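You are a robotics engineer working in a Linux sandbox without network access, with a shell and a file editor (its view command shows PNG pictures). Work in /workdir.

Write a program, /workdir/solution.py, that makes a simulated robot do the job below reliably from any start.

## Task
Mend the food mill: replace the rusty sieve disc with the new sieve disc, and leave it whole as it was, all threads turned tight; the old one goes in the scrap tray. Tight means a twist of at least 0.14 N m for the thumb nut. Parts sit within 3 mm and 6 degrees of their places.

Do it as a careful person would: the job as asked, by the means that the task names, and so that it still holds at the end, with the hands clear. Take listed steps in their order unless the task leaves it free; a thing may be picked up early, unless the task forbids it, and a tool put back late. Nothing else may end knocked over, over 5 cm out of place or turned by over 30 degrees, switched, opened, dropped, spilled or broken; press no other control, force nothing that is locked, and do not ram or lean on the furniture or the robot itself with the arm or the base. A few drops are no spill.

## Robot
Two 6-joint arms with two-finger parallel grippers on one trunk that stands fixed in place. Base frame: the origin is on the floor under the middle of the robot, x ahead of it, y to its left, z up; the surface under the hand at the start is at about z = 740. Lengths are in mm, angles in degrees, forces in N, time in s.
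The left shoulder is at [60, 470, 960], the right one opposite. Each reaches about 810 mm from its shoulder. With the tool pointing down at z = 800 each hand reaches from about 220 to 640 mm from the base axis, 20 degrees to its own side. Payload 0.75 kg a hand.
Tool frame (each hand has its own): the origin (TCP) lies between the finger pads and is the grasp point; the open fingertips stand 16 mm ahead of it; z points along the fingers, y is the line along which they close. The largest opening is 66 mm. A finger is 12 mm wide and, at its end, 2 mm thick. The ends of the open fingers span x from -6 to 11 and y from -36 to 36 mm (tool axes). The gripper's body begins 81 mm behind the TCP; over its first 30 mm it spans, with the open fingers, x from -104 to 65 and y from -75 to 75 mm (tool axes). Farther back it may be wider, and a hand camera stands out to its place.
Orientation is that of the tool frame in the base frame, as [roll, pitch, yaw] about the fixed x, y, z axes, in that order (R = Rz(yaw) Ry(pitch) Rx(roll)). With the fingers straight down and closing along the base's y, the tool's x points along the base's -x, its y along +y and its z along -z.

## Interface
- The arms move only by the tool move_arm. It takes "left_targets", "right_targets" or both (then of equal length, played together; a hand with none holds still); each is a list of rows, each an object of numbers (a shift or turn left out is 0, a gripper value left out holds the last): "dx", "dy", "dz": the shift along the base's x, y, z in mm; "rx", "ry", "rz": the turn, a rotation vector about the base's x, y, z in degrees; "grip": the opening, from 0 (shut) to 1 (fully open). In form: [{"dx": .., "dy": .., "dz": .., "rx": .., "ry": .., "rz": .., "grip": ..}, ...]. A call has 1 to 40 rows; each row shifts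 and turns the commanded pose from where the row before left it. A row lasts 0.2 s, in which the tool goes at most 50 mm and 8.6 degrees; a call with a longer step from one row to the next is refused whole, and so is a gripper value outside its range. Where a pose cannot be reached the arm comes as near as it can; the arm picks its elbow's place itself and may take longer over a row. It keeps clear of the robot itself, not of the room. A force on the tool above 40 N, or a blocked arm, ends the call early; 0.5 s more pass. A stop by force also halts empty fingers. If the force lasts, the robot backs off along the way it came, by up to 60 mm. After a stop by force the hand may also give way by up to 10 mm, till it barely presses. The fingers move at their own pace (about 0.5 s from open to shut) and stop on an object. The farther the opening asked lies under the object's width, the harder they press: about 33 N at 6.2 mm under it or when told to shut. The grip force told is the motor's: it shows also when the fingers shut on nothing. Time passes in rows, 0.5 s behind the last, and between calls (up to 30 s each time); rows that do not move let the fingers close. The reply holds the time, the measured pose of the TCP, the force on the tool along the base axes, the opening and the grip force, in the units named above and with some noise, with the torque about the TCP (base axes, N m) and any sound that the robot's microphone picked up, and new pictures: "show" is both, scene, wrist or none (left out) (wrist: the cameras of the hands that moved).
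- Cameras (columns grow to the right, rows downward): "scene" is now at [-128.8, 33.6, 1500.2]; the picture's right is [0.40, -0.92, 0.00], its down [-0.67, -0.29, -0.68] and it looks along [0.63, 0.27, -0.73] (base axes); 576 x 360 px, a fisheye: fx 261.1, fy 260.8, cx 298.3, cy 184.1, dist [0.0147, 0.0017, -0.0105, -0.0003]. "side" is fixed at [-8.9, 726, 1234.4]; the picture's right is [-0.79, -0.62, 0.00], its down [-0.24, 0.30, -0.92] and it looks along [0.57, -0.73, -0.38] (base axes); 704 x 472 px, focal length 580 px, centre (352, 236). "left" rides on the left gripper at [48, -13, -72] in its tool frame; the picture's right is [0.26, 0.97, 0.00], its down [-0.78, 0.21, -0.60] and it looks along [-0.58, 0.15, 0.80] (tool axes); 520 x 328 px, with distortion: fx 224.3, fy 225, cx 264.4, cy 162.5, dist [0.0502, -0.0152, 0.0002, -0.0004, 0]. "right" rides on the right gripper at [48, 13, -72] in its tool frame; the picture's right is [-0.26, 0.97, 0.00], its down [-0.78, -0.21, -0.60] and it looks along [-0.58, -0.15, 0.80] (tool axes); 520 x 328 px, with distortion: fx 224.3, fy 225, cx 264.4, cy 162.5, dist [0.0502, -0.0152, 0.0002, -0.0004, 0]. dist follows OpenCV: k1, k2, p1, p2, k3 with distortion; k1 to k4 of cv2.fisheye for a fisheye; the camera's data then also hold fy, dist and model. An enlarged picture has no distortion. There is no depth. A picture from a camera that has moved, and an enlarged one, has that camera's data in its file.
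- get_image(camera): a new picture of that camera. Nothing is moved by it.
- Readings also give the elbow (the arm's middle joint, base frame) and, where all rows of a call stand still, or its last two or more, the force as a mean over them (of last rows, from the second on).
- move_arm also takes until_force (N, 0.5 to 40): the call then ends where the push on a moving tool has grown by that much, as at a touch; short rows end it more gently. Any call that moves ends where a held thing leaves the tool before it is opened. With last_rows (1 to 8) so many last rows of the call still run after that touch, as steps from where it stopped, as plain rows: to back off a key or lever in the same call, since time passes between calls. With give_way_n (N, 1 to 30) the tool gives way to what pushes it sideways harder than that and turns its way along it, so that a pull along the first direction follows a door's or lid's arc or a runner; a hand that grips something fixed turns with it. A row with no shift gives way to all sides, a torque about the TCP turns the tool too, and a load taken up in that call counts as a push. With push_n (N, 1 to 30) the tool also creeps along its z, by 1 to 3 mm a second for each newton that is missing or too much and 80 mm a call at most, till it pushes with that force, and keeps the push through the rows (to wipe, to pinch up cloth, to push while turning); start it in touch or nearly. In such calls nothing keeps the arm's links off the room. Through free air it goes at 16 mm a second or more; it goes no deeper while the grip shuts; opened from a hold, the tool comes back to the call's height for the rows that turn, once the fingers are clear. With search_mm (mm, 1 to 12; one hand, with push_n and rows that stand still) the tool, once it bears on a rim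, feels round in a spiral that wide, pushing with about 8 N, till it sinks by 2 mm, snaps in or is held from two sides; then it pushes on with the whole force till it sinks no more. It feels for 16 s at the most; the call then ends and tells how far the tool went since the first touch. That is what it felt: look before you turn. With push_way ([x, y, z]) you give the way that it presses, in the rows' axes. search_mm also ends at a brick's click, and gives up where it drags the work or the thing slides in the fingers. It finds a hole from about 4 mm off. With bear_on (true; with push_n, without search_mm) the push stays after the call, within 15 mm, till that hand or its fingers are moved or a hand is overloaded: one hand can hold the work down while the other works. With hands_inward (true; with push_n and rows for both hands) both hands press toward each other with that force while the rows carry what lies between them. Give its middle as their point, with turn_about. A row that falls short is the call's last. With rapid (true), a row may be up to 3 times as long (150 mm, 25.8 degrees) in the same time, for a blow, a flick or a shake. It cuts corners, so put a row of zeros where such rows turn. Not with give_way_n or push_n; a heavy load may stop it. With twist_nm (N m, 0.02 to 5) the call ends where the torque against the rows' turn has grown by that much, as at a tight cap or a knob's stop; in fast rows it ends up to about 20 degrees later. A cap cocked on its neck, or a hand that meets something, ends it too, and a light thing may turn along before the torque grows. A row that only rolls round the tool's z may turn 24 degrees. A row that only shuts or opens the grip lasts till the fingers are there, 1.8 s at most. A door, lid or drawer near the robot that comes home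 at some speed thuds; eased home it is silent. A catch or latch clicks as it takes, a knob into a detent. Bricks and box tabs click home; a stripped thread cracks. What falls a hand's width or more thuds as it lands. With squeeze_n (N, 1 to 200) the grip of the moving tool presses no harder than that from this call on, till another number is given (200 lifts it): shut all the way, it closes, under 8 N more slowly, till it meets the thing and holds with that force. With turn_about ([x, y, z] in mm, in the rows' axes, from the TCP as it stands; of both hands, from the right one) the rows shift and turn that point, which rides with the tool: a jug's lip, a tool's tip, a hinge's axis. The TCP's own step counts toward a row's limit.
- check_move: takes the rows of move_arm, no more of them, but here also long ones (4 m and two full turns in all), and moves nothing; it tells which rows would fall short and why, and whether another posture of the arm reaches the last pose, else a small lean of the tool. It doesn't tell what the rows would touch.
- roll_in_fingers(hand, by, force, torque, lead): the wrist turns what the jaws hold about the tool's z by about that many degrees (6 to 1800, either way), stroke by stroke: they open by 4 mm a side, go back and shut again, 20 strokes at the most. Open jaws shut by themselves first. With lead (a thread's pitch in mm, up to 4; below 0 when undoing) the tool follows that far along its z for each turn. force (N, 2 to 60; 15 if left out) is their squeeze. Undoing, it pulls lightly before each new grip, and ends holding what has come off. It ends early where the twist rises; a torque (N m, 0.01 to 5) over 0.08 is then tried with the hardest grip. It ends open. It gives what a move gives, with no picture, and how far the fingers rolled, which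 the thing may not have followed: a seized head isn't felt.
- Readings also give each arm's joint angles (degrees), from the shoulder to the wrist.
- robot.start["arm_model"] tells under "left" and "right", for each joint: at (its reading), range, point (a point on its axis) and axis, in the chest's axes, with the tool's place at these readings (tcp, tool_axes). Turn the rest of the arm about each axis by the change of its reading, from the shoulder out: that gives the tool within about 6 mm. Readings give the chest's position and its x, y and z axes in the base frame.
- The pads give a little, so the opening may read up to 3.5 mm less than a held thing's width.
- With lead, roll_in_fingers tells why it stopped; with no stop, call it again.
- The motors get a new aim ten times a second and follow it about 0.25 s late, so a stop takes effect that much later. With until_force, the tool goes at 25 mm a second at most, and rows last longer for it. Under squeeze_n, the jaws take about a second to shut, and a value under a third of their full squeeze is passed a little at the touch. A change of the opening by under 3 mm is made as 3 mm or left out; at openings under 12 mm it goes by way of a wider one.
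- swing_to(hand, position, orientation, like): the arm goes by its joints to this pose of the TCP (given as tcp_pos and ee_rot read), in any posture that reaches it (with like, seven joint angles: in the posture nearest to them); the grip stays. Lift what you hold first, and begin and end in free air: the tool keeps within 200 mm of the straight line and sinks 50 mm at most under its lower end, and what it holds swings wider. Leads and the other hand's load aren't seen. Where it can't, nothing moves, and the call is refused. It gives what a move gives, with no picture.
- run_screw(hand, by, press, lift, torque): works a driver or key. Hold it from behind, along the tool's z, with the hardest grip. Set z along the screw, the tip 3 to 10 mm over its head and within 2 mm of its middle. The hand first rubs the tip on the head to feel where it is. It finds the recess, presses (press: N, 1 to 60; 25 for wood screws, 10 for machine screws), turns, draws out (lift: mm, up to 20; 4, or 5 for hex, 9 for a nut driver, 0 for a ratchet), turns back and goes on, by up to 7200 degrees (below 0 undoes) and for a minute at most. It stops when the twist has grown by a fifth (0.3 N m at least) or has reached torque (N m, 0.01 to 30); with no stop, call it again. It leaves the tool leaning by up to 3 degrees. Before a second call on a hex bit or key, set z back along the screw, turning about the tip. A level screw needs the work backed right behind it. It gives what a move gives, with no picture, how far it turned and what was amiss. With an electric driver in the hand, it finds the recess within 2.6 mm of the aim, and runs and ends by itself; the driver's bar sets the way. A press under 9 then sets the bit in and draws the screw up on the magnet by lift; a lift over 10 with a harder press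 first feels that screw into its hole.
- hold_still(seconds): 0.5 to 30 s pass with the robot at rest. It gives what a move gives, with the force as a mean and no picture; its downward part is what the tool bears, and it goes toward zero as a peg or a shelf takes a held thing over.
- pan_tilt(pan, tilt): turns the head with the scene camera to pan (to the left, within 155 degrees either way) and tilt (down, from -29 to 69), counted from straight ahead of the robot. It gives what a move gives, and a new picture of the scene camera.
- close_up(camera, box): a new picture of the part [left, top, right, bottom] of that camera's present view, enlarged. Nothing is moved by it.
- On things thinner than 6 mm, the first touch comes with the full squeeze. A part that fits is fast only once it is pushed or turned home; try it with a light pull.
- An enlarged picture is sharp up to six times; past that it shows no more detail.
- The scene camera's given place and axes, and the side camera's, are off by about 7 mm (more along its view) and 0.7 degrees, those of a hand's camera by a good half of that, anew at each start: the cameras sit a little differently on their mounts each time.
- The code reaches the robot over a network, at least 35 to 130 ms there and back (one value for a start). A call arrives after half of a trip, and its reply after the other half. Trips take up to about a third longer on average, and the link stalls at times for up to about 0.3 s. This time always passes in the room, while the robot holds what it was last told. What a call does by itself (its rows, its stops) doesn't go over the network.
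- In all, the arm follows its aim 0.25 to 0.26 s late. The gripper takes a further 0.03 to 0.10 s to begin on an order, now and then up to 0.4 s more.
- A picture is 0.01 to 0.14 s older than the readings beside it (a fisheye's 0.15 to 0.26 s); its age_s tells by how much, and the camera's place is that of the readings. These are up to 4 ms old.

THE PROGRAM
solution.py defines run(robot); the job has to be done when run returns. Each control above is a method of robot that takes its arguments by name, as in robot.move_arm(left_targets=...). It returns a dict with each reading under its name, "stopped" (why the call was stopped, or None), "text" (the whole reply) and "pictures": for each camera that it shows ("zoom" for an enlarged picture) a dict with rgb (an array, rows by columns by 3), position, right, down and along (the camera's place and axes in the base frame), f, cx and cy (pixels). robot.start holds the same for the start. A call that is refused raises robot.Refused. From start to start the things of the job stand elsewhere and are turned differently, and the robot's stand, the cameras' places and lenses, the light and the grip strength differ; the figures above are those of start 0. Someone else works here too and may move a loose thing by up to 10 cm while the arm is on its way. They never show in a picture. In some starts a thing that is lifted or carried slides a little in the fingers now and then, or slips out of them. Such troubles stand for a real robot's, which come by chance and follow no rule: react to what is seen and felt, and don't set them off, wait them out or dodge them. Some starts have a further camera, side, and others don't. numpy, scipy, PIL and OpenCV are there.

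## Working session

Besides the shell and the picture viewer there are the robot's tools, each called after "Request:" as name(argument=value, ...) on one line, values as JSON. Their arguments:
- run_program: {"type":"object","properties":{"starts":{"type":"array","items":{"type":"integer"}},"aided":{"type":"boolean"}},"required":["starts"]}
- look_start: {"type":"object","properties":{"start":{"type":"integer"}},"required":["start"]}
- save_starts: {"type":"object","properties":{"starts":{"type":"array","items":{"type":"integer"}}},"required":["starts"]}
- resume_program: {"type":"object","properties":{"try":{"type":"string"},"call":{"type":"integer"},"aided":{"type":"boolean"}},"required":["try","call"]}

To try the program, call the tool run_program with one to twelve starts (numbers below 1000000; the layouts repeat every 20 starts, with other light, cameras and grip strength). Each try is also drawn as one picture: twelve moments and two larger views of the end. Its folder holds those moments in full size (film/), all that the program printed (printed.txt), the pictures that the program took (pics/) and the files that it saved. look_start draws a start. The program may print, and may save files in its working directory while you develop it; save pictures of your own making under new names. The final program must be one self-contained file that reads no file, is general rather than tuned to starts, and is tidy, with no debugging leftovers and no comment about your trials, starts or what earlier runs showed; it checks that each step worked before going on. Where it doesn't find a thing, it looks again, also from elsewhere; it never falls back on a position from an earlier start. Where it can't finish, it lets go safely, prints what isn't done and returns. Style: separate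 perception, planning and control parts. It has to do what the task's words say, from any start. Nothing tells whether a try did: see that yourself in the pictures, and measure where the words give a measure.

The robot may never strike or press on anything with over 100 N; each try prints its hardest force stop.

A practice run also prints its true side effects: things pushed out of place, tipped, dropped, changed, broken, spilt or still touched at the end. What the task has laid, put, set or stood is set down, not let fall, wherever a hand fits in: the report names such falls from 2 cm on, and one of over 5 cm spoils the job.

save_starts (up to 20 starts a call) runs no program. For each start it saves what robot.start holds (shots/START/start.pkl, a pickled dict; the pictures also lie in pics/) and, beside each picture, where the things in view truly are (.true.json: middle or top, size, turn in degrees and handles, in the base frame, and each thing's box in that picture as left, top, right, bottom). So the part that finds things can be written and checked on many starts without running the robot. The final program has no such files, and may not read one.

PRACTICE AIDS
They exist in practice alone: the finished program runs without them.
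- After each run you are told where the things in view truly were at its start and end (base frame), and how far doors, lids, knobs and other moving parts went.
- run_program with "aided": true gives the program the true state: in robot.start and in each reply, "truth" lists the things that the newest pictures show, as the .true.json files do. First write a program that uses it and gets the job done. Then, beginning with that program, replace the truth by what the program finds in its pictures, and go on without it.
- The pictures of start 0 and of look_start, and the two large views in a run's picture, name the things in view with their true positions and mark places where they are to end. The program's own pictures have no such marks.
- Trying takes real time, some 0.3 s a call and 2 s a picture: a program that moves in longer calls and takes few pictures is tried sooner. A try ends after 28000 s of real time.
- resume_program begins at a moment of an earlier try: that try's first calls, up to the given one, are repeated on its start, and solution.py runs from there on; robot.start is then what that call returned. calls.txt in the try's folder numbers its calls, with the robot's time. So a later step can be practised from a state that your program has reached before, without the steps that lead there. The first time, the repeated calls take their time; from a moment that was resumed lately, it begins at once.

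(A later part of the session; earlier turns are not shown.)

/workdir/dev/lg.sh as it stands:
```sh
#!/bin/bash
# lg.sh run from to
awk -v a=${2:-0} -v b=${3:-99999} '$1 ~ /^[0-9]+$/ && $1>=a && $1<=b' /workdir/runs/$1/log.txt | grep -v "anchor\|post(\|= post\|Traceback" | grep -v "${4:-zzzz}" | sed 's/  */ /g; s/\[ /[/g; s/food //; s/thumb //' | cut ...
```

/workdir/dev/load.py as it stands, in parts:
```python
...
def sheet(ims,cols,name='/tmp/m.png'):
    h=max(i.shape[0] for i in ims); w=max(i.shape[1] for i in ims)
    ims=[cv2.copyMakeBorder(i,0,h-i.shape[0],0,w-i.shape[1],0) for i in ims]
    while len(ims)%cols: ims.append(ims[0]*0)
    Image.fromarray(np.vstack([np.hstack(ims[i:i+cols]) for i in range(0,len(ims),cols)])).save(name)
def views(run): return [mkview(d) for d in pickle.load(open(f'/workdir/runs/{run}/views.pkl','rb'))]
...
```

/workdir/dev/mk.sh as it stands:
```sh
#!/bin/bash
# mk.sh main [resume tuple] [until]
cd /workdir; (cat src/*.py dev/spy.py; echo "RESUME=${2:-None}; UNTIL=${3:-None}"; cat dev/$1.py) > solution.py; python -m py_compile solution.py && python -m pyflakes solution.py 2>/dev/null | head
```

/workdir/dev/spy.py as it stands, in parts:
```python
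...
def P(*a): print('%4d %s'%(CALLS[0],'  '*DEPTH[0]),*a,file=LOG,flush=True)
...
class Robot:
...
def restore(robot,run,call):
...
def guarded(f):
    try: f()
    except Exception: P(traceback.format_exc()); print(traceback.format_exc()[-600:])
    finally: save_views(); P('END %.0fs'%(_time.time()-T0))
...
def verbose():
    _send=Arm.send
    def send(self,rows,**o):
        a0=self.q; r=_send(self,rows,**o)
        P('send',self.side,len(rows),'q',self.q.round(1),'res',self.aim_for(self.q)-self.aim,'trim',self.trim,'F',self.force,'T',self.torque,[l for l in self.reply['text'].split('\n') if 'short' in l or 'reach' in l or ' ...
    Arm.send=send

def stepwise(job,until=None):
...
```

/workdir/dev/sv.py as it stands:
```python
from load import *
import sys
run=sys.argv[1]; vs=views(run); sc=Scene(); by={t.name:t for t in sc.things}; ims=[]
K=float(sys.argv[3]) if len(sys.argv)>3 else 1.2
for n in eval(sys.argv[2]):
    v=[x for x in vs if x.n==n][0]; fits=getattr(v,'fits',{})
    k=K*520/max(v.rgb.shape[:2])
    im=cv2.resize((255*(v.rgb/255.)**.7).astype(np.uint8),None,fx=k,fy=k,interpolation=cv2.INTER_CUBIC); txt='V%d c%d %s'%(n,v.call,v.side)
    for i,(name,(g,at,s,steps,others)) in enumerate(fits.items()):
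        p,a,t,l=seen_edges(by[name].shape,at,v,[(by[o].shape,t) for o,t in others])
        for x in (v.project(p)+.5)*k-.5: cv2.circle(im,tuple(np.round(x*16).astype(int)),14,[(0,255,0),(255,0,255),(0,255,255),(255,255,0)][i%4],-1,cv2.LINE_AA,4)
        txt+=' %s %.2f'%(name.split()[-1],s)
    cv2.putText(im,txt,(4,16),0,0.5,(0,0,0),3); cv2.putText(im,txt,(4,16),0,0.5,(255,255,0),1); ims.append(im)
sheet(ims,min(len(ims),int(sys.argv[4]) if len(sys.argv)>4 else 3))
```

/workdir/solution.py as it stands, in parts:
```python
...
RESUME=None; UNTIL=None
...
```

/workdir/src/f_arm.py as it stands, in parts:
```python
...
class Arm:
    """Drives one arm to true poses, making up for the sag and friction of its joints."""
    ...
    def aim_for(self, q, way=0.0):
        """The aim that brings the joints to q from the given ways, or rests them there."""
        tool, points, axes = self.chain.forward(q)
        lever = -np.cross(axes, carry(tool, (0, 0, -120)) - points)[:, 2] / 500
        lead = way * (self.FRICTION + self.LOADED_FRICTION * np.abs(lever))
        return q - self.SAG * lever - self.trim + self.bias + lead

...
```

View /tmp/m.png

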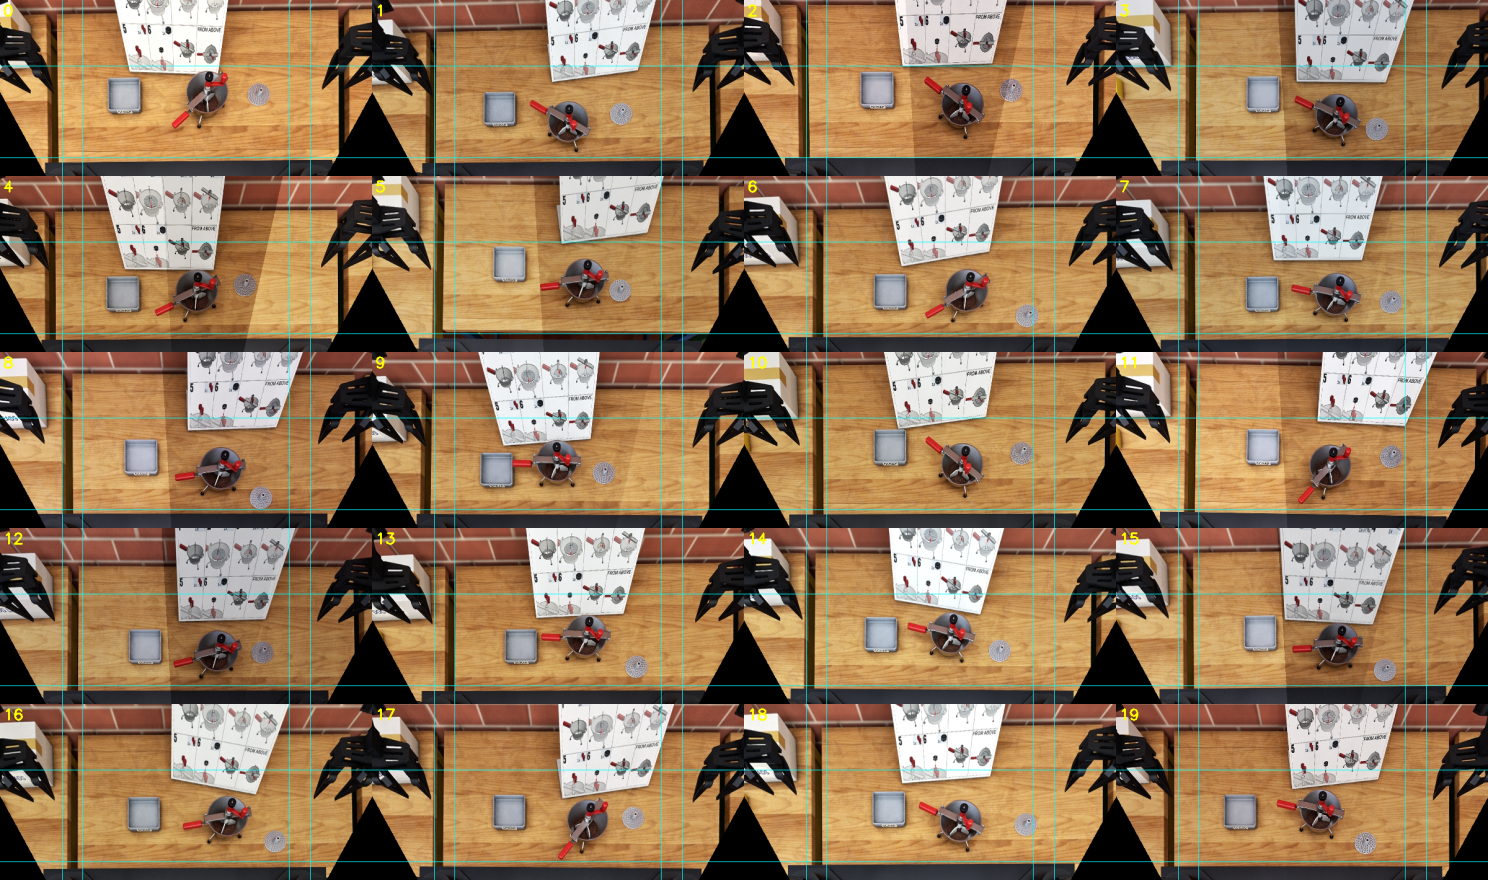

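```bash
cd /workdir/dev; W=190 ./lg.sh 036_start18 549 584 'CHECK\|SEATS' | cut -c1-190; python sv.py 036_start18 "[166,167,168,169,170,171,172,173,174]" 0.7 3
```

```text
 549 sightings(new disc, [V167,V168], [<0.0 0.0 0.0 y0.0 l0.0>,<0.0 0.0 27.9 y93.8 l151.6>,<0.0 0.0 26.3 y180.0 l180.0>], [256.68 -313.26 679.83], [432.88 -137.06 856.03]) -> [[<371.9 -237.5
 549 = inspect [V167,V168] 
 549 = find [V167,V168] 
 549 FOUND new disc <377.9 -237.8 744.3 y105.7 l0.5> mid [377.97 -237.92 757.47] astray False in_mill False T: bowl [384, -88, 821] y-116.0 t0; disc [373, -234, 759] y-87.0 t0; rusty [476, 1
 549 install(new disc)
 549 uncover(new disc)
 549 = uncover False 
 549 take(new disc, function)
 549 pick(right, new disc, <-3.4 -0.6 29.9 y-170.0 l154.0>)
 550 locate(right, new disc, 8)
 551 refit(new disc, [V169], arr) -> True s0.68 d[0.85 -0.37 0.68 -0. -0. -0.19] <378.8 -238.2 745.0 y105.7 l0.5>
 552 grip(right, 34.20) -> 34.00 F[-3.2 -0.6 -1.1]
 554 settle(right, <380.4 -241.5 798.9 y-64.3 l154.0>) -> 0.41 [-0.45 0.41 0.7 -0.22 0.01 -0.13]
 554 locate(right, new disc, 3)
 555 refit(new disc, [V170], arr) -> True s0.63 d[-0.44 -0.11 -0.02 0. 0. -0.07] <378.3 -238.3 745.0 y105.7 l0.5>
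 560 settle(right, <379.9 -241.6 782.9 y-64.3 l154.0>) -> 0.34 [-0.08 -0.26 0.61 -0.24 -0.24 -0.05]
 562 settle(right, <379.9 -241.6 774.9 y-64.3 l154.0>) -> 0.75 [-0.4 0.16 -1.13 0.04 -0.06 -0.04]
 563 grip(right, 0) -> 18.70 F[0.3 -1.2 0.8]
 566 lift(right) -> None F[2.5 -0.5 -1.8]
 566 = take right T: bowl [395, -81, 822] y-116.0 t10; disc [374, -235, 803] y-86.0 t0; rusty [476, 193, 757] y-46.0 t0
 566 thread_on(right)
 567 feel_grip(right)
 568 refit(new disc, [V171], arr) -> True s0.63 d[-0.54 0.01 -1.11 0.48 4.46 0.01] <363.6 -132.0 914.8 y-16.8 l4.4>
 568 = feel_grip True 
 569 settle(right, <359.2 -131.3 945.5 y173.5 l149.5>) -> 0.93 [0.08 -1.4 -0.06 -0.12 0.17 -0.04]
 570 align(right, left, function, 141.80)
 572 refit(mill, [V172], arr) -> False s0.11 d[-3.31 0.11 0. 0. 0. 1.43] <364.6 -131.9 740.0 y-116.5 l0.0>
 572 refit(mill, [V173], arr) -> False s0.06 d[0.05 -0.02 0. 0. 0. 0.25] <364.6 -131.9 740.0 y-116.5 l0.0>
 572 !! align Lost [the mill is not where it was]
 572 !! thread_on Lost [the mill is not where it was]
 572 !! install Lost [the mill is not where it was]
 572 recover(mill)
 572 clear_hands()
 576 lift(right) -> None F[-0.7 -2.8 -1.8]
 576 inspect(mill, [40,55,70])
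 581 sightings(mill, [V174,V175], [<0.0 0.0 0.0 y0.0 l0.0>], [329.56 -166.93 705. ], [399.56 -96.93 775. ]) -> [[<407.7 -91.2 740.0 y-0.5 l0.0>,0.66],[<407.7 -91.3 740.0 y78.6 l0.0>,0.65],[<
 581 = inspect [V174,V175] 
 581 FOUND mill <407.4 -91.6 740.0 y175.5 l0.0> mid [452.44 -98.8 821.4 ] astray False in_mill False T: bowl [422, -46, 821] y-111.0 t0
 581 install(new disc)
 581 uncover(new disc)
 581 = uncover False 
 581 take(new disc, function)
 581 = take right T: bowl [422, -46, 821] y-111.0 t0; disc [295, -427, 1033] y155.0 t28; rusty [476, 193, 757] y-46.0 t0
 581 thread_on(right)
 583 feel_grip(right)
 584 refit(new disc, [V176], arr) -> True s0.66 d[-0.24 0.03 0.05 0.27 0.3 -0. ] <406.8 -91.6 914.6 y85.5 l0.3>
 584 = feel_grip True 
```

```bash
cd /workdir/dev; W=170 ./lg.sh 036_start0 217 423 'CHECK\|SEATS\|sightings(\(cr\|br\|th\|nu\)\|settle' | cut -c1-170 | awk 'NR<=12 || NR>=25' | head -90; grep -n "STOP" ../runs/036_start0/log.txt | cut -c1-200
```

```text
 217 lift(right) -> None F[2.7 3.4 0.2]
 217 = take right T: bowl [439, -51, 821] y-53.0 t0; crank [464, -117, 936] y-90.0 t2
 217 lay_aside(right, [460.86 -286.57 740. ])
 217 put_down(right, <378.0 -380.0 740.0 y-164.2 l0.0>)
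 217 INJECT crank <461.6 -84.5 915.9 y-88.8 l0.1> bowl <460.9 -86.6 740.0 y-52.2 l0.0> 0 20
 218 grip(right, 31.60) -> 31.90 F[-1.4 -2.1 -1.1]
 220 grip(right, 0) -> 0.00 F[-2.6 -1. -1.4]
 220 !! put_down Dropped [the crank is not where it was]
 220 !! lay_aside Dropped [the crank is not where it was]
 220 !! remove Dropped [the crank is not where it was]
 220 recover(crank)
 220 clear_hands()
 279 uncover(rusty disc)
 279 remove(bridge)
 279 take(bridge, function)
 279 pick(right, bridge, <0.6 -3.4 25.9 y-80.0 l154.0>)
 280 locate(right, bridge, 8)
 281 refit(mill, [V79], arr) -> True s0.45 d[-0.36 -0.48 0. 0. 0. -0.34] <461.0 -86.2 740.0 y-52.4 l0.0>
 281 refit(bridge, [V79], arr) -> True s0.46 d[0.29 -0.31 -0.61 0.06 -0.19 0.29] <461.3 -86.5 831.4 y-52.1 l0.2>
 282 grip(right, 45.90) -> 45.50 F[2.4 2.5 1. ]
 283 locate(right, bridge, 3)
 284 refit(mill, [V80], arr) -> False s0.29 d[-0.21 0.5 0. 0. 0. 0.48] <461.0 -86.2 740.0 y-52.4 l0.0>
 284 !! locate Lost [the mill is not where it was]
 284 !! pick Lost [the mill is not where it was]
 284 !! take Lost [the mill is not where it was]
 284 !! remove Lost [the mill is not where it was]
 284 !! uncover Lost [the mill is not where it was]
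 284 !! recover Lost [the mill is not where it was]
 284 recover(mill)
 284 clear_hands()
 286 grip(right, 45.80) -> 45.80 F[2. 2.3 1.2]
 287 inspect(mill, [40,55,70])
 291 sightings(mill, [V81,V82], [<0.0 0.0 0.0 y0.0 l0.0>], [426.01 -121.18 705. ], [496.01 -51.18 775. ]) -> [[<461.6 -85.7 740.0 y-52.0 l0.0>,0.66],[<461.1 -86.0 740.0 y
 291 = inspect [V81,V82] 
 291 FOUND mill <461.3 -85.9 740.0 y-52.0 l0.0> mid [436.12 -47.8 821.4 ] astray False in_mill False T: bowl [439, -51, 821] y-53.0 t0
 291 recover(crank)
 291 clear_hands()
 291 find(crank)
 297 inspect(crank)
 301 inspect(crank)
 305 peer(crank)
 313 refit(mill, [V91], arr) -> True s0.65 d[-0.22 -0.3 0. 0. 0. -0.06] <461.1 -86.2 740.0 y-52.0 l0.0>
 313 refit(mill, [V91,V92,V93,V94], arr) -> True s0.62 d[0.01 0.04 0. 0. 0. 0.01] <461.1 -86.1 740.0 y-52.0 l0.0>
 313 fit_on_spindle(paddle, [V91,V92,V93,V94]) -> [<461.0 -86.1 777.0 y-52.0 l0.1>,0.58] 
 315 inspect(crank)
 319 inspect(crank)
 327 inspect(crank)
 331 inspect(crank)
 347 uncover(rusty disc)
 347 remove(bridge)
 347 take(bridge, function)
 347 pick(right, bridge, <0.6 -3.4 25.9 y-80.0 l154.0>)
 348 locate(right, bridge, 8)
 349 refit(mill, [V112], arr) -> True s0.46 d[0.89 0.72 0. 0. 0. -0.18] <462.0 -85.4 740.0 y-52.2 l0.0>
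 349 refit(bridge, [V112], arr) -> True s0.47 d[-0.08 -0.15 -0.04 0.09 -0.24 -0.16] <462.2 -85.9 831.4 y-52.1 l0.5>
 350 grip(right, 45.90) -> 45.50 F[1.4 1.5 0.2]
 351 locate(right, bridge, 3)
 352 refit(mill, [V113], arr) -> True s0.36 d[-0.87 -0.43 0. 0. 0. 0.35] <461.1 -85.8 740.0 y-51.9 l0.0>
 352 refit(bridge, [V113], arr) -> True s0.61 d[0.21 0.07 -0.19 0.22 0.11 -0.17] <461.5 -86.2 831.2 y-51.9 l0.5>
 366 grip(right, 0) -> 30.80 F[-0.6 -1.2 7.9]
 371 lift(right) -> None F[3.4 2.7 -0.6]
 371 = take right T: bowl [438, -57, 821] y-58.0 t0; bridge [460, -93, 902] y-57.0 t1
 371 lay_aside(right, [461.11 -285.83 740. ])
 371 put_down(right, <378.0 -380.0 740.0 y-114.2 l0.0>)
 372 STOP move_arm stopped in row 11 (right hand): the force on the tool passed its limit at 43 N (the readings are from after the stop); the commanded pose is now the me
 372 INJECT bridge <466.7 -236.6 865.0 y-90.1 l4.5> bowl <461.1 -85.8 740.0 y-51.9 l0.0> 11 15
 373 grip(right, 39.90) -> 40.50 F[-1.1 -1. -0.5]
 375 grip(right, 0) -> 7.70 F[2.7 -1.3 1.3]
 375 !! put_down Dropped [the bridge is not where it was]
 375 !! lay_aside Dropped [the bridge is not where it was]
 375 !! remove Dropped [the bridge is not where it was]
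 375 !! uncover Dropped [the bridge is not where it was]
 375 !! recover Dropped [the bridge is not where it was]
 375 recover(bridge)
 375 clear_hands()
 377 grip(right, 41.90) -> 41.60 F[-1.6 -1.4 0.2]
 379 find(bridge)
 385 inspect(bridge)
 389 inspect(bridge)
 393 inspect(bridge)
 397 inspect(bridge)
 401 peer(bridge)
 409 refit(mill, [V126], arr) -> False s0.09 d[-7.54 -4.12 0. 0. 0. -1.74] <461.1 -85.8 740.0 y-51.9 l0.0>
 409 refit(mill, [V127], arr) -> False s0.06 d[3.84 4.31 0. 0. 0. 0.38] <461.1 -85.8 740.0 y-51.9 l0.0>
 409 refit(mill, [V128], arr) -> False s0.09 d[-6.63 4.03 0. 0. 0. 1.99] <461.1 -85.8 740.0 y-51.9 l0.0>
 409 refit(mill, [V129], arr) -> False s0.05 d[3.88 -1.51 0. 0. 0. 1.4 ] <461.1 -85.8 740.0 y-51.9 l0.0>
 409 !! peer Lost [the mill is not where it was]
 409 !! find Lost [the mill is not where it was]
 409 !! recover Lost [the mill is not where it was]
 409 recover(mill)
293: 372            STOP move_arm stopped in row 11 (right hand): the force on the tool passed its limit at 43 N (the readings are from after the stop); the commanded pose is now the measured one
```

View /workdir/runs/036_start0/film.png

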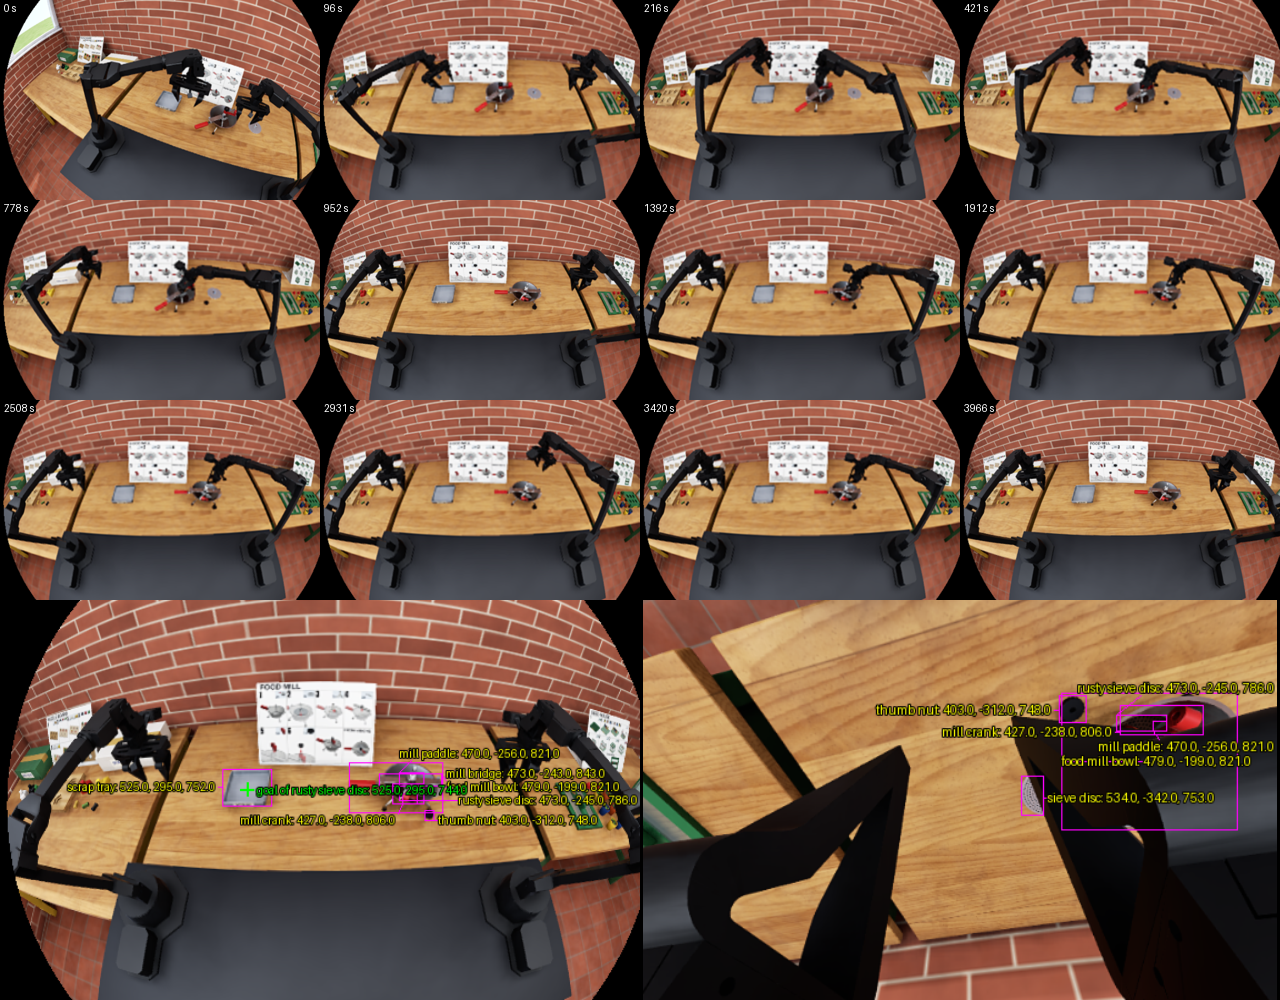

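```bash
cd /workdir/dev; grep -h "fit_on_spindle(rusty" ../runs/036_start1[567]/log.txt | head -5 | cut -c1-150; W=150 ./lg.sh 036_start16 293 393 'CHECK\|SEATS\|sightings\|settle\|refit(mill' | awk 'NR>5' | cut -c1-150| head -60; python sv.py 036_start16 "[65,66,67,68]" 1 2
```

```text
 395      fit_on_spindle(rusty disc, [V114,V115], [0,4,8,12]) -> [<394.8 -178.7 785.2 y-83.3 l0.3>,0.42] 
 417      fit_on_spindle(rusty disc, [V118,V119], [0,4,8,12]) -> [<396.1 -179.9 785.0 y-83.8 l0.6>,0.37] 
 435      fit_on_spindle(rusty disc, [V122,V123], [0,4,8,12]) -> [<397.7 -181.3 785.0 y-84.5 l0.4>,0.39] 
 453      fit_on_spindle(rusty disc, [V126,V127], [0,4,8,12]) -> [<397.6 -182.9 776.7 y-85.8 l0.3>,0.40] 
 471      fit_on_spindle(rusty disc, [V130,V131], [0,4,8,12]) -> [<393.3 -187.2 785.0 y-88.6 l0.7>,0.38] 
 294 grip(right, 28.20) -> 27.90 F[2. 0.1 0. ]
 296 grip(right, 0) -> 0.00 F[3.6 2.3 0.5]
 296 !! put_down Dropped [the rusty disc is not where it was]
 296 !! lay_aside Dropped [the rusty disc is not where it was]
 296 !! scrap Dropped [the rusty disc is not where it was]
 296 recover(rusty disc)
 296 clear_hands()
 298 grip(right, 41.90) -> 42.30 F[0.1 0.1 -0.7]
 299 find(rusty disc)
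 305 inspect(rusty disc)
 309 peer(rusty disc)
 317 refit(mill, [V79], arr) -> True s0.68 d[1.03 -1.24 0. 0. 0. 0.04] <393.3 -175.5 740.0 y-79.3 l0.0>
 317 refit(mill, [V79,V80,V81,V82], arr) -> True s0.66 d[-0.03 0.01 0. 0. 0. -0.07] <393.3 -175.5 740.0 y-79.4 l0.0>
 335 uncover(rusty disc)
 335 = uncover False 
 335 !! recover Trouble [the rusty disc is nowhere to be seen]
 335 empty_hands()
 335 clear_hands()
 337 recover(mill)
 337 clear_hands()
 337 inspect(mill, [40,55,70])
 341 = inspect [V92,V93] 
 341 FOUND mill <392.9 -175.4 740.0 y-79.4 l0.0> mid [388.03 -129.97 821.4 ] astray False in_mill False T: bowl [399, -140, 821] y-81.0 t0
 341 recover(rusty disc)
 341 clear_hands()
 341 find(rusty disc)
 346 inspect(rusty disc)
 350 inspect(rusty disc)
 354 peer(rusty disc)
 362 refit(mill, [V102], arr) -> True s0.69 d[0.4 -0.18 0. 0. 0. 0.04] <393.3 -175.5 740.0 y-79.3 l0.0>
 362 refit(mill, [V102,V103,V104,V105], arr) -> True s0.66 d[-0.01 0.01 0. 0. 0. -0.01] <393.3 -175.5 740.0 y-79.4 l0.0>
 362 = peer [V102,V103,V104,V105] 
 362 = find [V102,V103,V104,V105] 
 362 FOUND rusty disc <392.0 -173.4 778.5 y164.8 l167.1> mid [391.28 -170.54 765.72] astray True in_mill False T: bowl [399, -140, 821] y-81.0 t0; rus
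 362 rescue(rusty disc)
 362 set_up(rusty disc)
 362 = set_up False 
 362 uncover(rusty disc)
 362 = uncover False 
 362 !! rescue Trouble [the rusty disc has fallen so that it can't be taken]
 362 empty_hands()
 362 clear_hands()
 363 recover(mill)
 363 clear_hands()
 363 inspect(mill, [40,55,70])
 367 = inspect [V106,V107] 
 367 FOUND mill <393.2 -175.5 740.0 y-79.4 l0.0> mid [388.31 -130.15 821.4 ] astray False in_mill False T: bowl [399, -140, 821] y-81.0 t0
 367 recover(rusty disc)
 367 clear_hands()
 367 find(rusty disc)
 367 peer(rusty disc)
 375 refit(mill, [V108], arr) -> True s0.68 d[-0.11 0.04 0. 0. 0. 0.05] <393.0 -175.5 740.0 y-79.3 l0.0>
 375 refit(mill, [V108,V109,V110,V111], arr) -> True s0.66 d[0. 0. 0. 0. 0. -0.01] <393.0 -175.5 740.0 y-79.3 l0.0>
 375 = peer [V108,V109,V110,V111] 
 375 = find [V108,V109,V110,V111] 
 375 FOUND rusty disc <391.8 -173.7 778.1 y162.2 l8.0> mid [392.11 -175.45 791.14] astray False in_mill True T: bowl [399, -140, 821] y-81.0 t0; rusty
 375 scrap()
 375 take(rusty disc, function)
 375 pick(right, rusty disc, <-1.7 3.0 29.9 y120.0 l154.0>)
 376 locate(right, rusty disc, 8)
```

```bash
cd /workdir/dev; cat > t_a.py <<'EOF'
from load import *
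vs={v.n:v for v in views('036_start16')}
sheet([vs[n].rgb for n in (79,80,81,112)],2)
EOF
python t_a.py;  W=150 ./lg.sh 036_start16 376 392 'CHECK\|SEATS\|sightings\|refit(mill' | cut -c1-150
```

```text
 376 locate(right, rusty disc, 8)
 377 refit(mill, [V112], arr) -> True s0.67 d[0.32 0.02 0. 0. 0. 0.07] <393.4 -175.5 740.0 y-79.3 l0.0>
 377 refit(rusty disc, [V112], arr) -> True s0.80 d[-0.02 0.62 -0.47 4.44 3.49 1.3 ] <392.1 -173.0 777.7 y163.1 l13.3>
 378 grip(right, 34.20) -> 34.20 F[1.4 0.8 -0.3]
 379 settle(right, <394.7 -180.7 831.0 y-76.9 l154.0>) -> 0.64 [-0.17 -0.15 1.91 -0.21 0.26 0.15]
 379 locate(right, rusty disc, 3)
 380 refit(mill, [V113], arr) -> True s0.57 d[0.08 1. 0. 0. 0. 0.22] <393.4 -174.5 740.0 y-79.1 l0.0>
 380 refit(rusty disc, [V113], arr) -> True s0.36 d[0.09 -0.07 0.55 0.34 2.74 2.19] <392.2 -172.1 778.2 y163.8 l14.9>
 381 settle(right, <396.0 -179.8 815.4 y-76.2 l154.0>) -> 0.77 [0.38 0.67 1.63 0.02 -0.03 0.04]
 385 settle(right, <396.0 -179.8 807.4 y-76.2 l154.0>) -> 0.62 [0.27 -0.26 0.33 0.05 -0.33 0.02]
 386 grip(right, 0) -> 21.00 F[-1. 0.2 -0.7]
 389 lower(right, <395.6 -178.9 807.0 y-76.0 l153.9>) -> -0.57 F[0.2 -1.3 0. ]
 390 grip(right, 34.20) -> 33.90 F[1.1 1.7 -0.6]
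 391 withdraw(right, rusty disc) -> None F[1.1 1. 0.6]
 391 !! lift Stuck [the rusty disc is not where it was]
 391 !! pick Stuck [the rusty disc is not where it was]
 391 !! take Stuck [the rusty disc is not where it was]
 391 !! scrap Stuck [the rusty disc is not where it was]
 391 recover(rusty disc)
 391 clear_hands()
 391 on_spindle(rusty disc)
 391 inspect(mill, [55,70])
```

View /tmp/m.png

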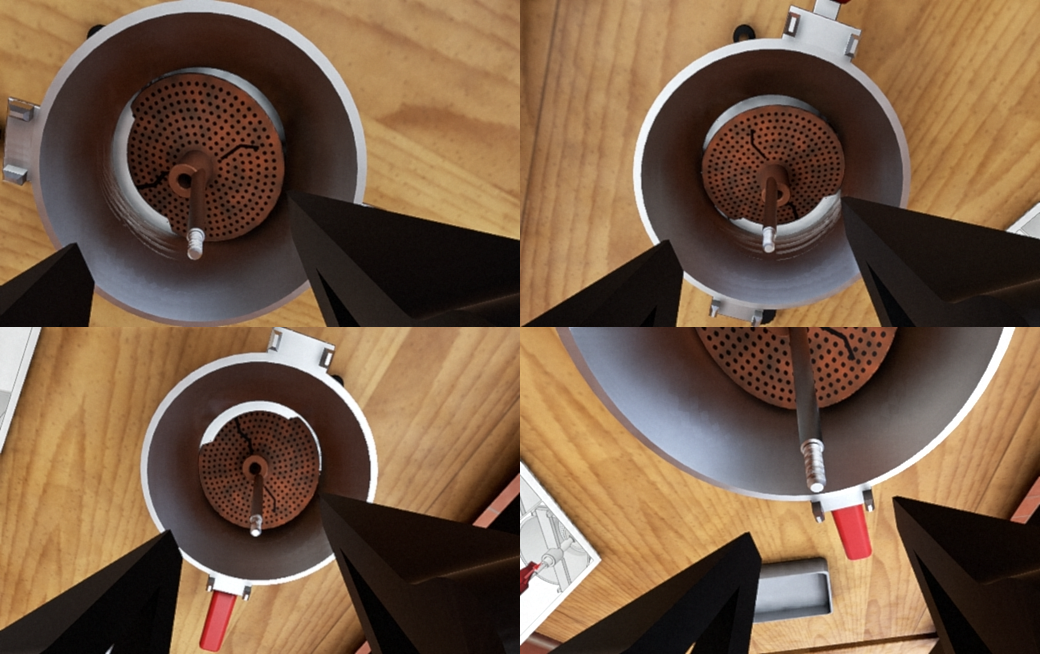

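```bash
cd /workdir/dev; W=150 ./lg.sh 036_start14 350 398 'CHECK\|SEATS\|sightings\|refit(mill' | cut -c1-150 | head -50;  W=150 ./lg.sh 036_start14 444 510 'CHECK\|SEATS\|sightings\|settle' | cut -c1-150 | tail -32
```

```text
 350 refit(mill, [V93], arr) -> True s0.68 d[0.4 0.27 0. 0. 0. -0.31] <422.8 -88.1 740.0 y-105.0 l0.0>
 350 refit(mill, [V93,V94,V95,V96], arr) -> True s0.73 d[-0. 0. 0. 0. 0. -0.02] <422.8 -88.1 740.0 y-105.0 l0.0>
 350 = peer [V93,V94,V95,V96] 
 350 = find [V93,V94,V95,V96] 
 350 FOUND rusty disc <445.9 -64.9 810.3 y137.4 l83.6> mid [436.66 -74.12 811.72] astray True in_mill False T: bowl [436, -38, 821] y-105.0 t0; rusty 
 350 rescue(rusty disc)
 350 set_up(rusty disc)
 350 pick(right, rusty disc, <-2.9 -8.0 25.9 y70.0 l128.0>)
 351 locate(right, rusty disc, 8)
 352 refit(mill, [V97], arr) -> True s0.65 d[0.01 -0.19 0. 0. 0. -0.04] <422.8 -88.3 740.0 y-105.1 l0.0>
 353 grip(right, 34.20) -> 33.60 F[1.2 1.9 0.8]
 355 settle(right, <428.1 -82.2 845.6 y-133.1 l148.3>) -> 0.45 [0.63 -0.23 -0.61 -0.03 -0.17 -0.11]
 355 locate(right, rusty disc, 3)
 356 refit(mill, [V98], arr) -> True s0.70 d[0.25 0.05 0. 0. 0. -0.07] <423.1 -88.3 740.0 y-105.1 l0.0>
 357 settle(right, <428.3 -82.2 829.6 y-133.2 l148.3>) -> 0.42 [-0.27 -0.33 -0.36 -0.05 -0. 0.05]
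 361 settle(right, <428.3 -82.2 821.6 y-133.2 l148.3>) -> 0.81 [0.38 -0.31 0.25 -0.06 0.05 -0.41]
 362 grip(right, 0) -> 18.90 F[-1.4 1.1 0.4]
 367 lift(right) -> None F[-1.9 -0.1 -2.4]
 367 put_down(right, <298.0 60.0 740.0 y-64.2 l0.0>)
 368 feel_grip(right)
 369 refit(rusty disc, [V99], arr) -> True s0.74 d[-0.08 0.34 -0.94 0.43 -0.92 0. ] <299.5 59.3 828.9 y-64.0 l0.9>
 369 = feel_grip True 
 376 settle(right, <290.1 59.0 778.9 y6.2 l129.0>) -> 55.89 [-5.44 31.62 -167.66 19.8 -0.6 -3.24]
 378 lower(right, <290.1 59.0 766.9 y6.2 l129.0>) -> 208.40 F[-0.2 -3.9 -2.5]
 379 grip(right, 34.20) -> 33.80 F[-0.1 0.3 -0.1]
 380 withdraw(right, rusty disc) -> None F[0.5 -3.3 -0.7]
 380 inspect(rusty disc)
 382 !! inspect Trouble [there is no clear way for the left arm]
 382 !! set_up Trouble [there is no clear way for the left arm]
 382 !! rescue Trouble [there is no clear way for the left arm]
 382 empty_hands()
 382 clear_hands()
 384 recover(mill)
 384 clear_hands()
 384 inspect(mill, [40,55,70])
 389 = inspect [V100,V101] 
 389 FOUND mill <423.0 -87.3 740.0 y-105.0 l0.0> mid [438.26 -44.31 821.4 ] astray False in_mill False T: bowl [436, -38, 821] y-105.0 t0
 389 recover(rusty disc)
 389 clear_hands()
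 389 find(rusty disc)
 394 inspect(rusty disc)
 396 !! inspect Trouble [there is no clear way for the left arm]
 396 !! find Trouble [there is no clear way for the left arm]
 396 !! recover Trouble [there is no clear way for the left arm]
 396 empty_hands()
 396 clear_hands()
 398 recover(mill)
 398 clear_hands()
 398 inspect(mill, [40,55,70])
 469 grip(left, 34.20) -> 34.60 F[-0.9 0.1 -1. ]
 470 withdraw(left, rusty disc) -> None F[-2.3 1.5 -0.6]
 470 locate(left, rusty disc, 5)
 471 refit(rusty disc, [V133], arr) -> True s0.74 d[-1.06 -0.23 -0.82 0. 0. 0.27] <481.9 235.9 743.2 y39.5 l0.0>
 471 = scrap None T: bowl [436, -38, 821] y-105.0 t0
 471 install(new disc)
 471 uncover(new disc)
 471 = uncover False 
 471 take(new disc, function)
 471 pick(right, new disc, <0.6 3.4 29.9 y80.0 l154.0>)
 474 locate(right, new disc, 8)
 475 refit(new disc, [V134], arr) -> True s0.78 d[0.11 -0.49 0.33 -0. 0. -0.08] <412.2 -334.3 738.9 y-0.0 l0.4>
 476 grip(right, 34.20) -> 33.80 F[0.7 0.7 -2.8]
 483 locate(right, new disc, 3)
 484 refit(new disc, [V135], arr) -> False s0.00 d[0. 0. 0. 0. 0. 0.] <412.2 -334.3 738.9 y-0.0 l0.4>
 484 !! locate Lost [the new disc is not where it was]
 484 !! pick Lost [the new disc is not where it was]
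 484 !! take Lost [the new disc is not where it was]
 484 !! install Lost [the new disc is not where it was]
 484 recover(new disc)
 484 clear_hands()
 484 find(new disc)
 490 inspect(new disc)
 496 peer(new disc)
 505 refit(mill, [V142], arr) -> False s0.00 d[0. 0. 0. 0. 0. 0.] <422.8 -87.5 740.0 y-104.9 l0.0>
 505 refit(mill, [V143], arr) -> False s0.00 d[0. 0. 0. 0. 0. 0.] <422.8 -87.5 740.0 y-104.9 l0.0>
 505 refit(mill, [V144], arr) -> False s0.00 d[0. 0. 0. 0. 0. 0.] <422.8 -87.5 740.0 y-104.9 l0.0>
 505 refit(mill, [V145], arr) -> False s0.00 d[0. 0. 0. 0. 0. 0.] <422.8 -87.5 740.0 y-104.9 l0.0>
 505 !! peer Lost [the mill is not where it was]
 505 !! find Lost [the mill is not where it was]
 505 !! recover Lost [the mill is not where it was]
 505 END 819s
```

```bash
cd /workdir/dev; cat > m_dbg.py <<'EOF'
def run(robot):
    robot=Robot(robot); job=JOB[0]=restore(robot,*RESUME[:2]); verbose()
    _s=Arm.send
    def send(self,rows,**o):
        r=_s(self,rows,**o)
        if np.abs(self.aim_for(self.q)-self.aim).max()>4: P(self.reply['text'][:900].replace('\n',' | ')); P('aim',self.aim); raise ValueError
        return r
    Arm.send=send
    guarded(lambda: stepwise(job,'put on'))
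EOF
./mk.sh m_dbg "('036_start14',350)"
```

```text
(no output)
```

Request:
resume_program(try="036_start14", call=350, aided=true)

```text
start 14: the program ran to its end; ended at 835 s after 25 calls; force stops 0; side effects: fm sieve old is still touched; picture: runs/037_start14/film.png
truly, at the start (base frame, mm): food mill bowl middle [437.0, -36.0, 821.0], turned -104.0 degrees; sieve disc middle [412.0, -328.0, 753.0], turned -178.0 degrees; mill paddle middle [419.0, -91.0, 821.0], turned -104.0 degrees; mill bridge middle [422.0, -80.0, 843.0], turned -104.0 degrees; mill crank middle [399.0, -97.0, 883.0], turned -143.0 degrees; thumb nut middle [422.0, -80.0, 894.0], turned -104.0 degrees; rusty sieve disc middle [422.0, -80.0, 786.0], turned -104.0 degrees; scrap tray top [475.0, 245.0, 744.0], turned -90.0 degrees; scrap tray middle [475.0, 245.0, 752.0], turned -90.0 degrees; leaflet middle [714.0, -39.0, 873.0], turned -99.0 degrees
truly, at the end (base frame, mm): food mill bowl middle [435.0, -40.0, 821.0], turned -105.0 degrees; sieve disc middle [412.0, -328.0, 753.0], turned -178.0 degrees; mill paddle middle [506.0, -353.0, 784.0], turned -122.0 degrees; mill bridge middle [472.0, -186.0, 751.0], turned -145.0 degrees; mill crank middle [408.0, -168.0, 752.0], turned -172.0 degrees; thumb nut middle [455.0, -281.0, 748.0], turned -102.0 degrees; rusty sieve disc middle [292.0, 63.0, 843.0], turned 27.0 degrees; scrap tray top [475.0, 245.0, 744.0], turned -90.0 degrees; scrap tray middle [475.0, 245.0, 752.0], turned -90.0 degrees; leaflet middle [714.0, -39.0, 873.0], turned -99.0 degrees
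 travel
    self.go(arm, path)
    ~~~~~~~^^^^^^^^^^^
  File "solution.py", line 1621, in go
    if not arm.follow(path):
           ~~~~~~~~~~^^^^^^
  File "solution.py", line 1461, in follow
    if not self.send(rows, **options):
           ~~~~~~~~~^^^^^^^^^^^^^^^^^
  File "solution.py", line 2481, in send
    if np.abs(self.aim_for(self.q)-self.aim).max()>4: P(self.reply['text'][:900].replace('\n',' | ')); P('aim',self.aim); raise ValueError
                                                                                                                          ^^^^^^^^^^^^^^^^
ValueError
```

```bash
cd /workdir; tail -22 runs/037_start14/log.txt | grep -v "File\|\^\|~" | cut -c1-1000 | sed 's/  */ /g'
```

```text
 try: r=f(self,*a,**k)
 self.team.travel(arm, arm.chain.posture(raised(at @ arm.grasp, HOVER)))
 self.go(arm, path)
 if not arm.follow(path):
 if not self.send(rows, **options):
 if np.abs(self.aim_for(self.q)-self.aim).max()>4: P(self.reply['text'][:900].replace('\n',' | ')); P('aim',self.aim); raise ValueError
ValueError

 375 END 314s
```

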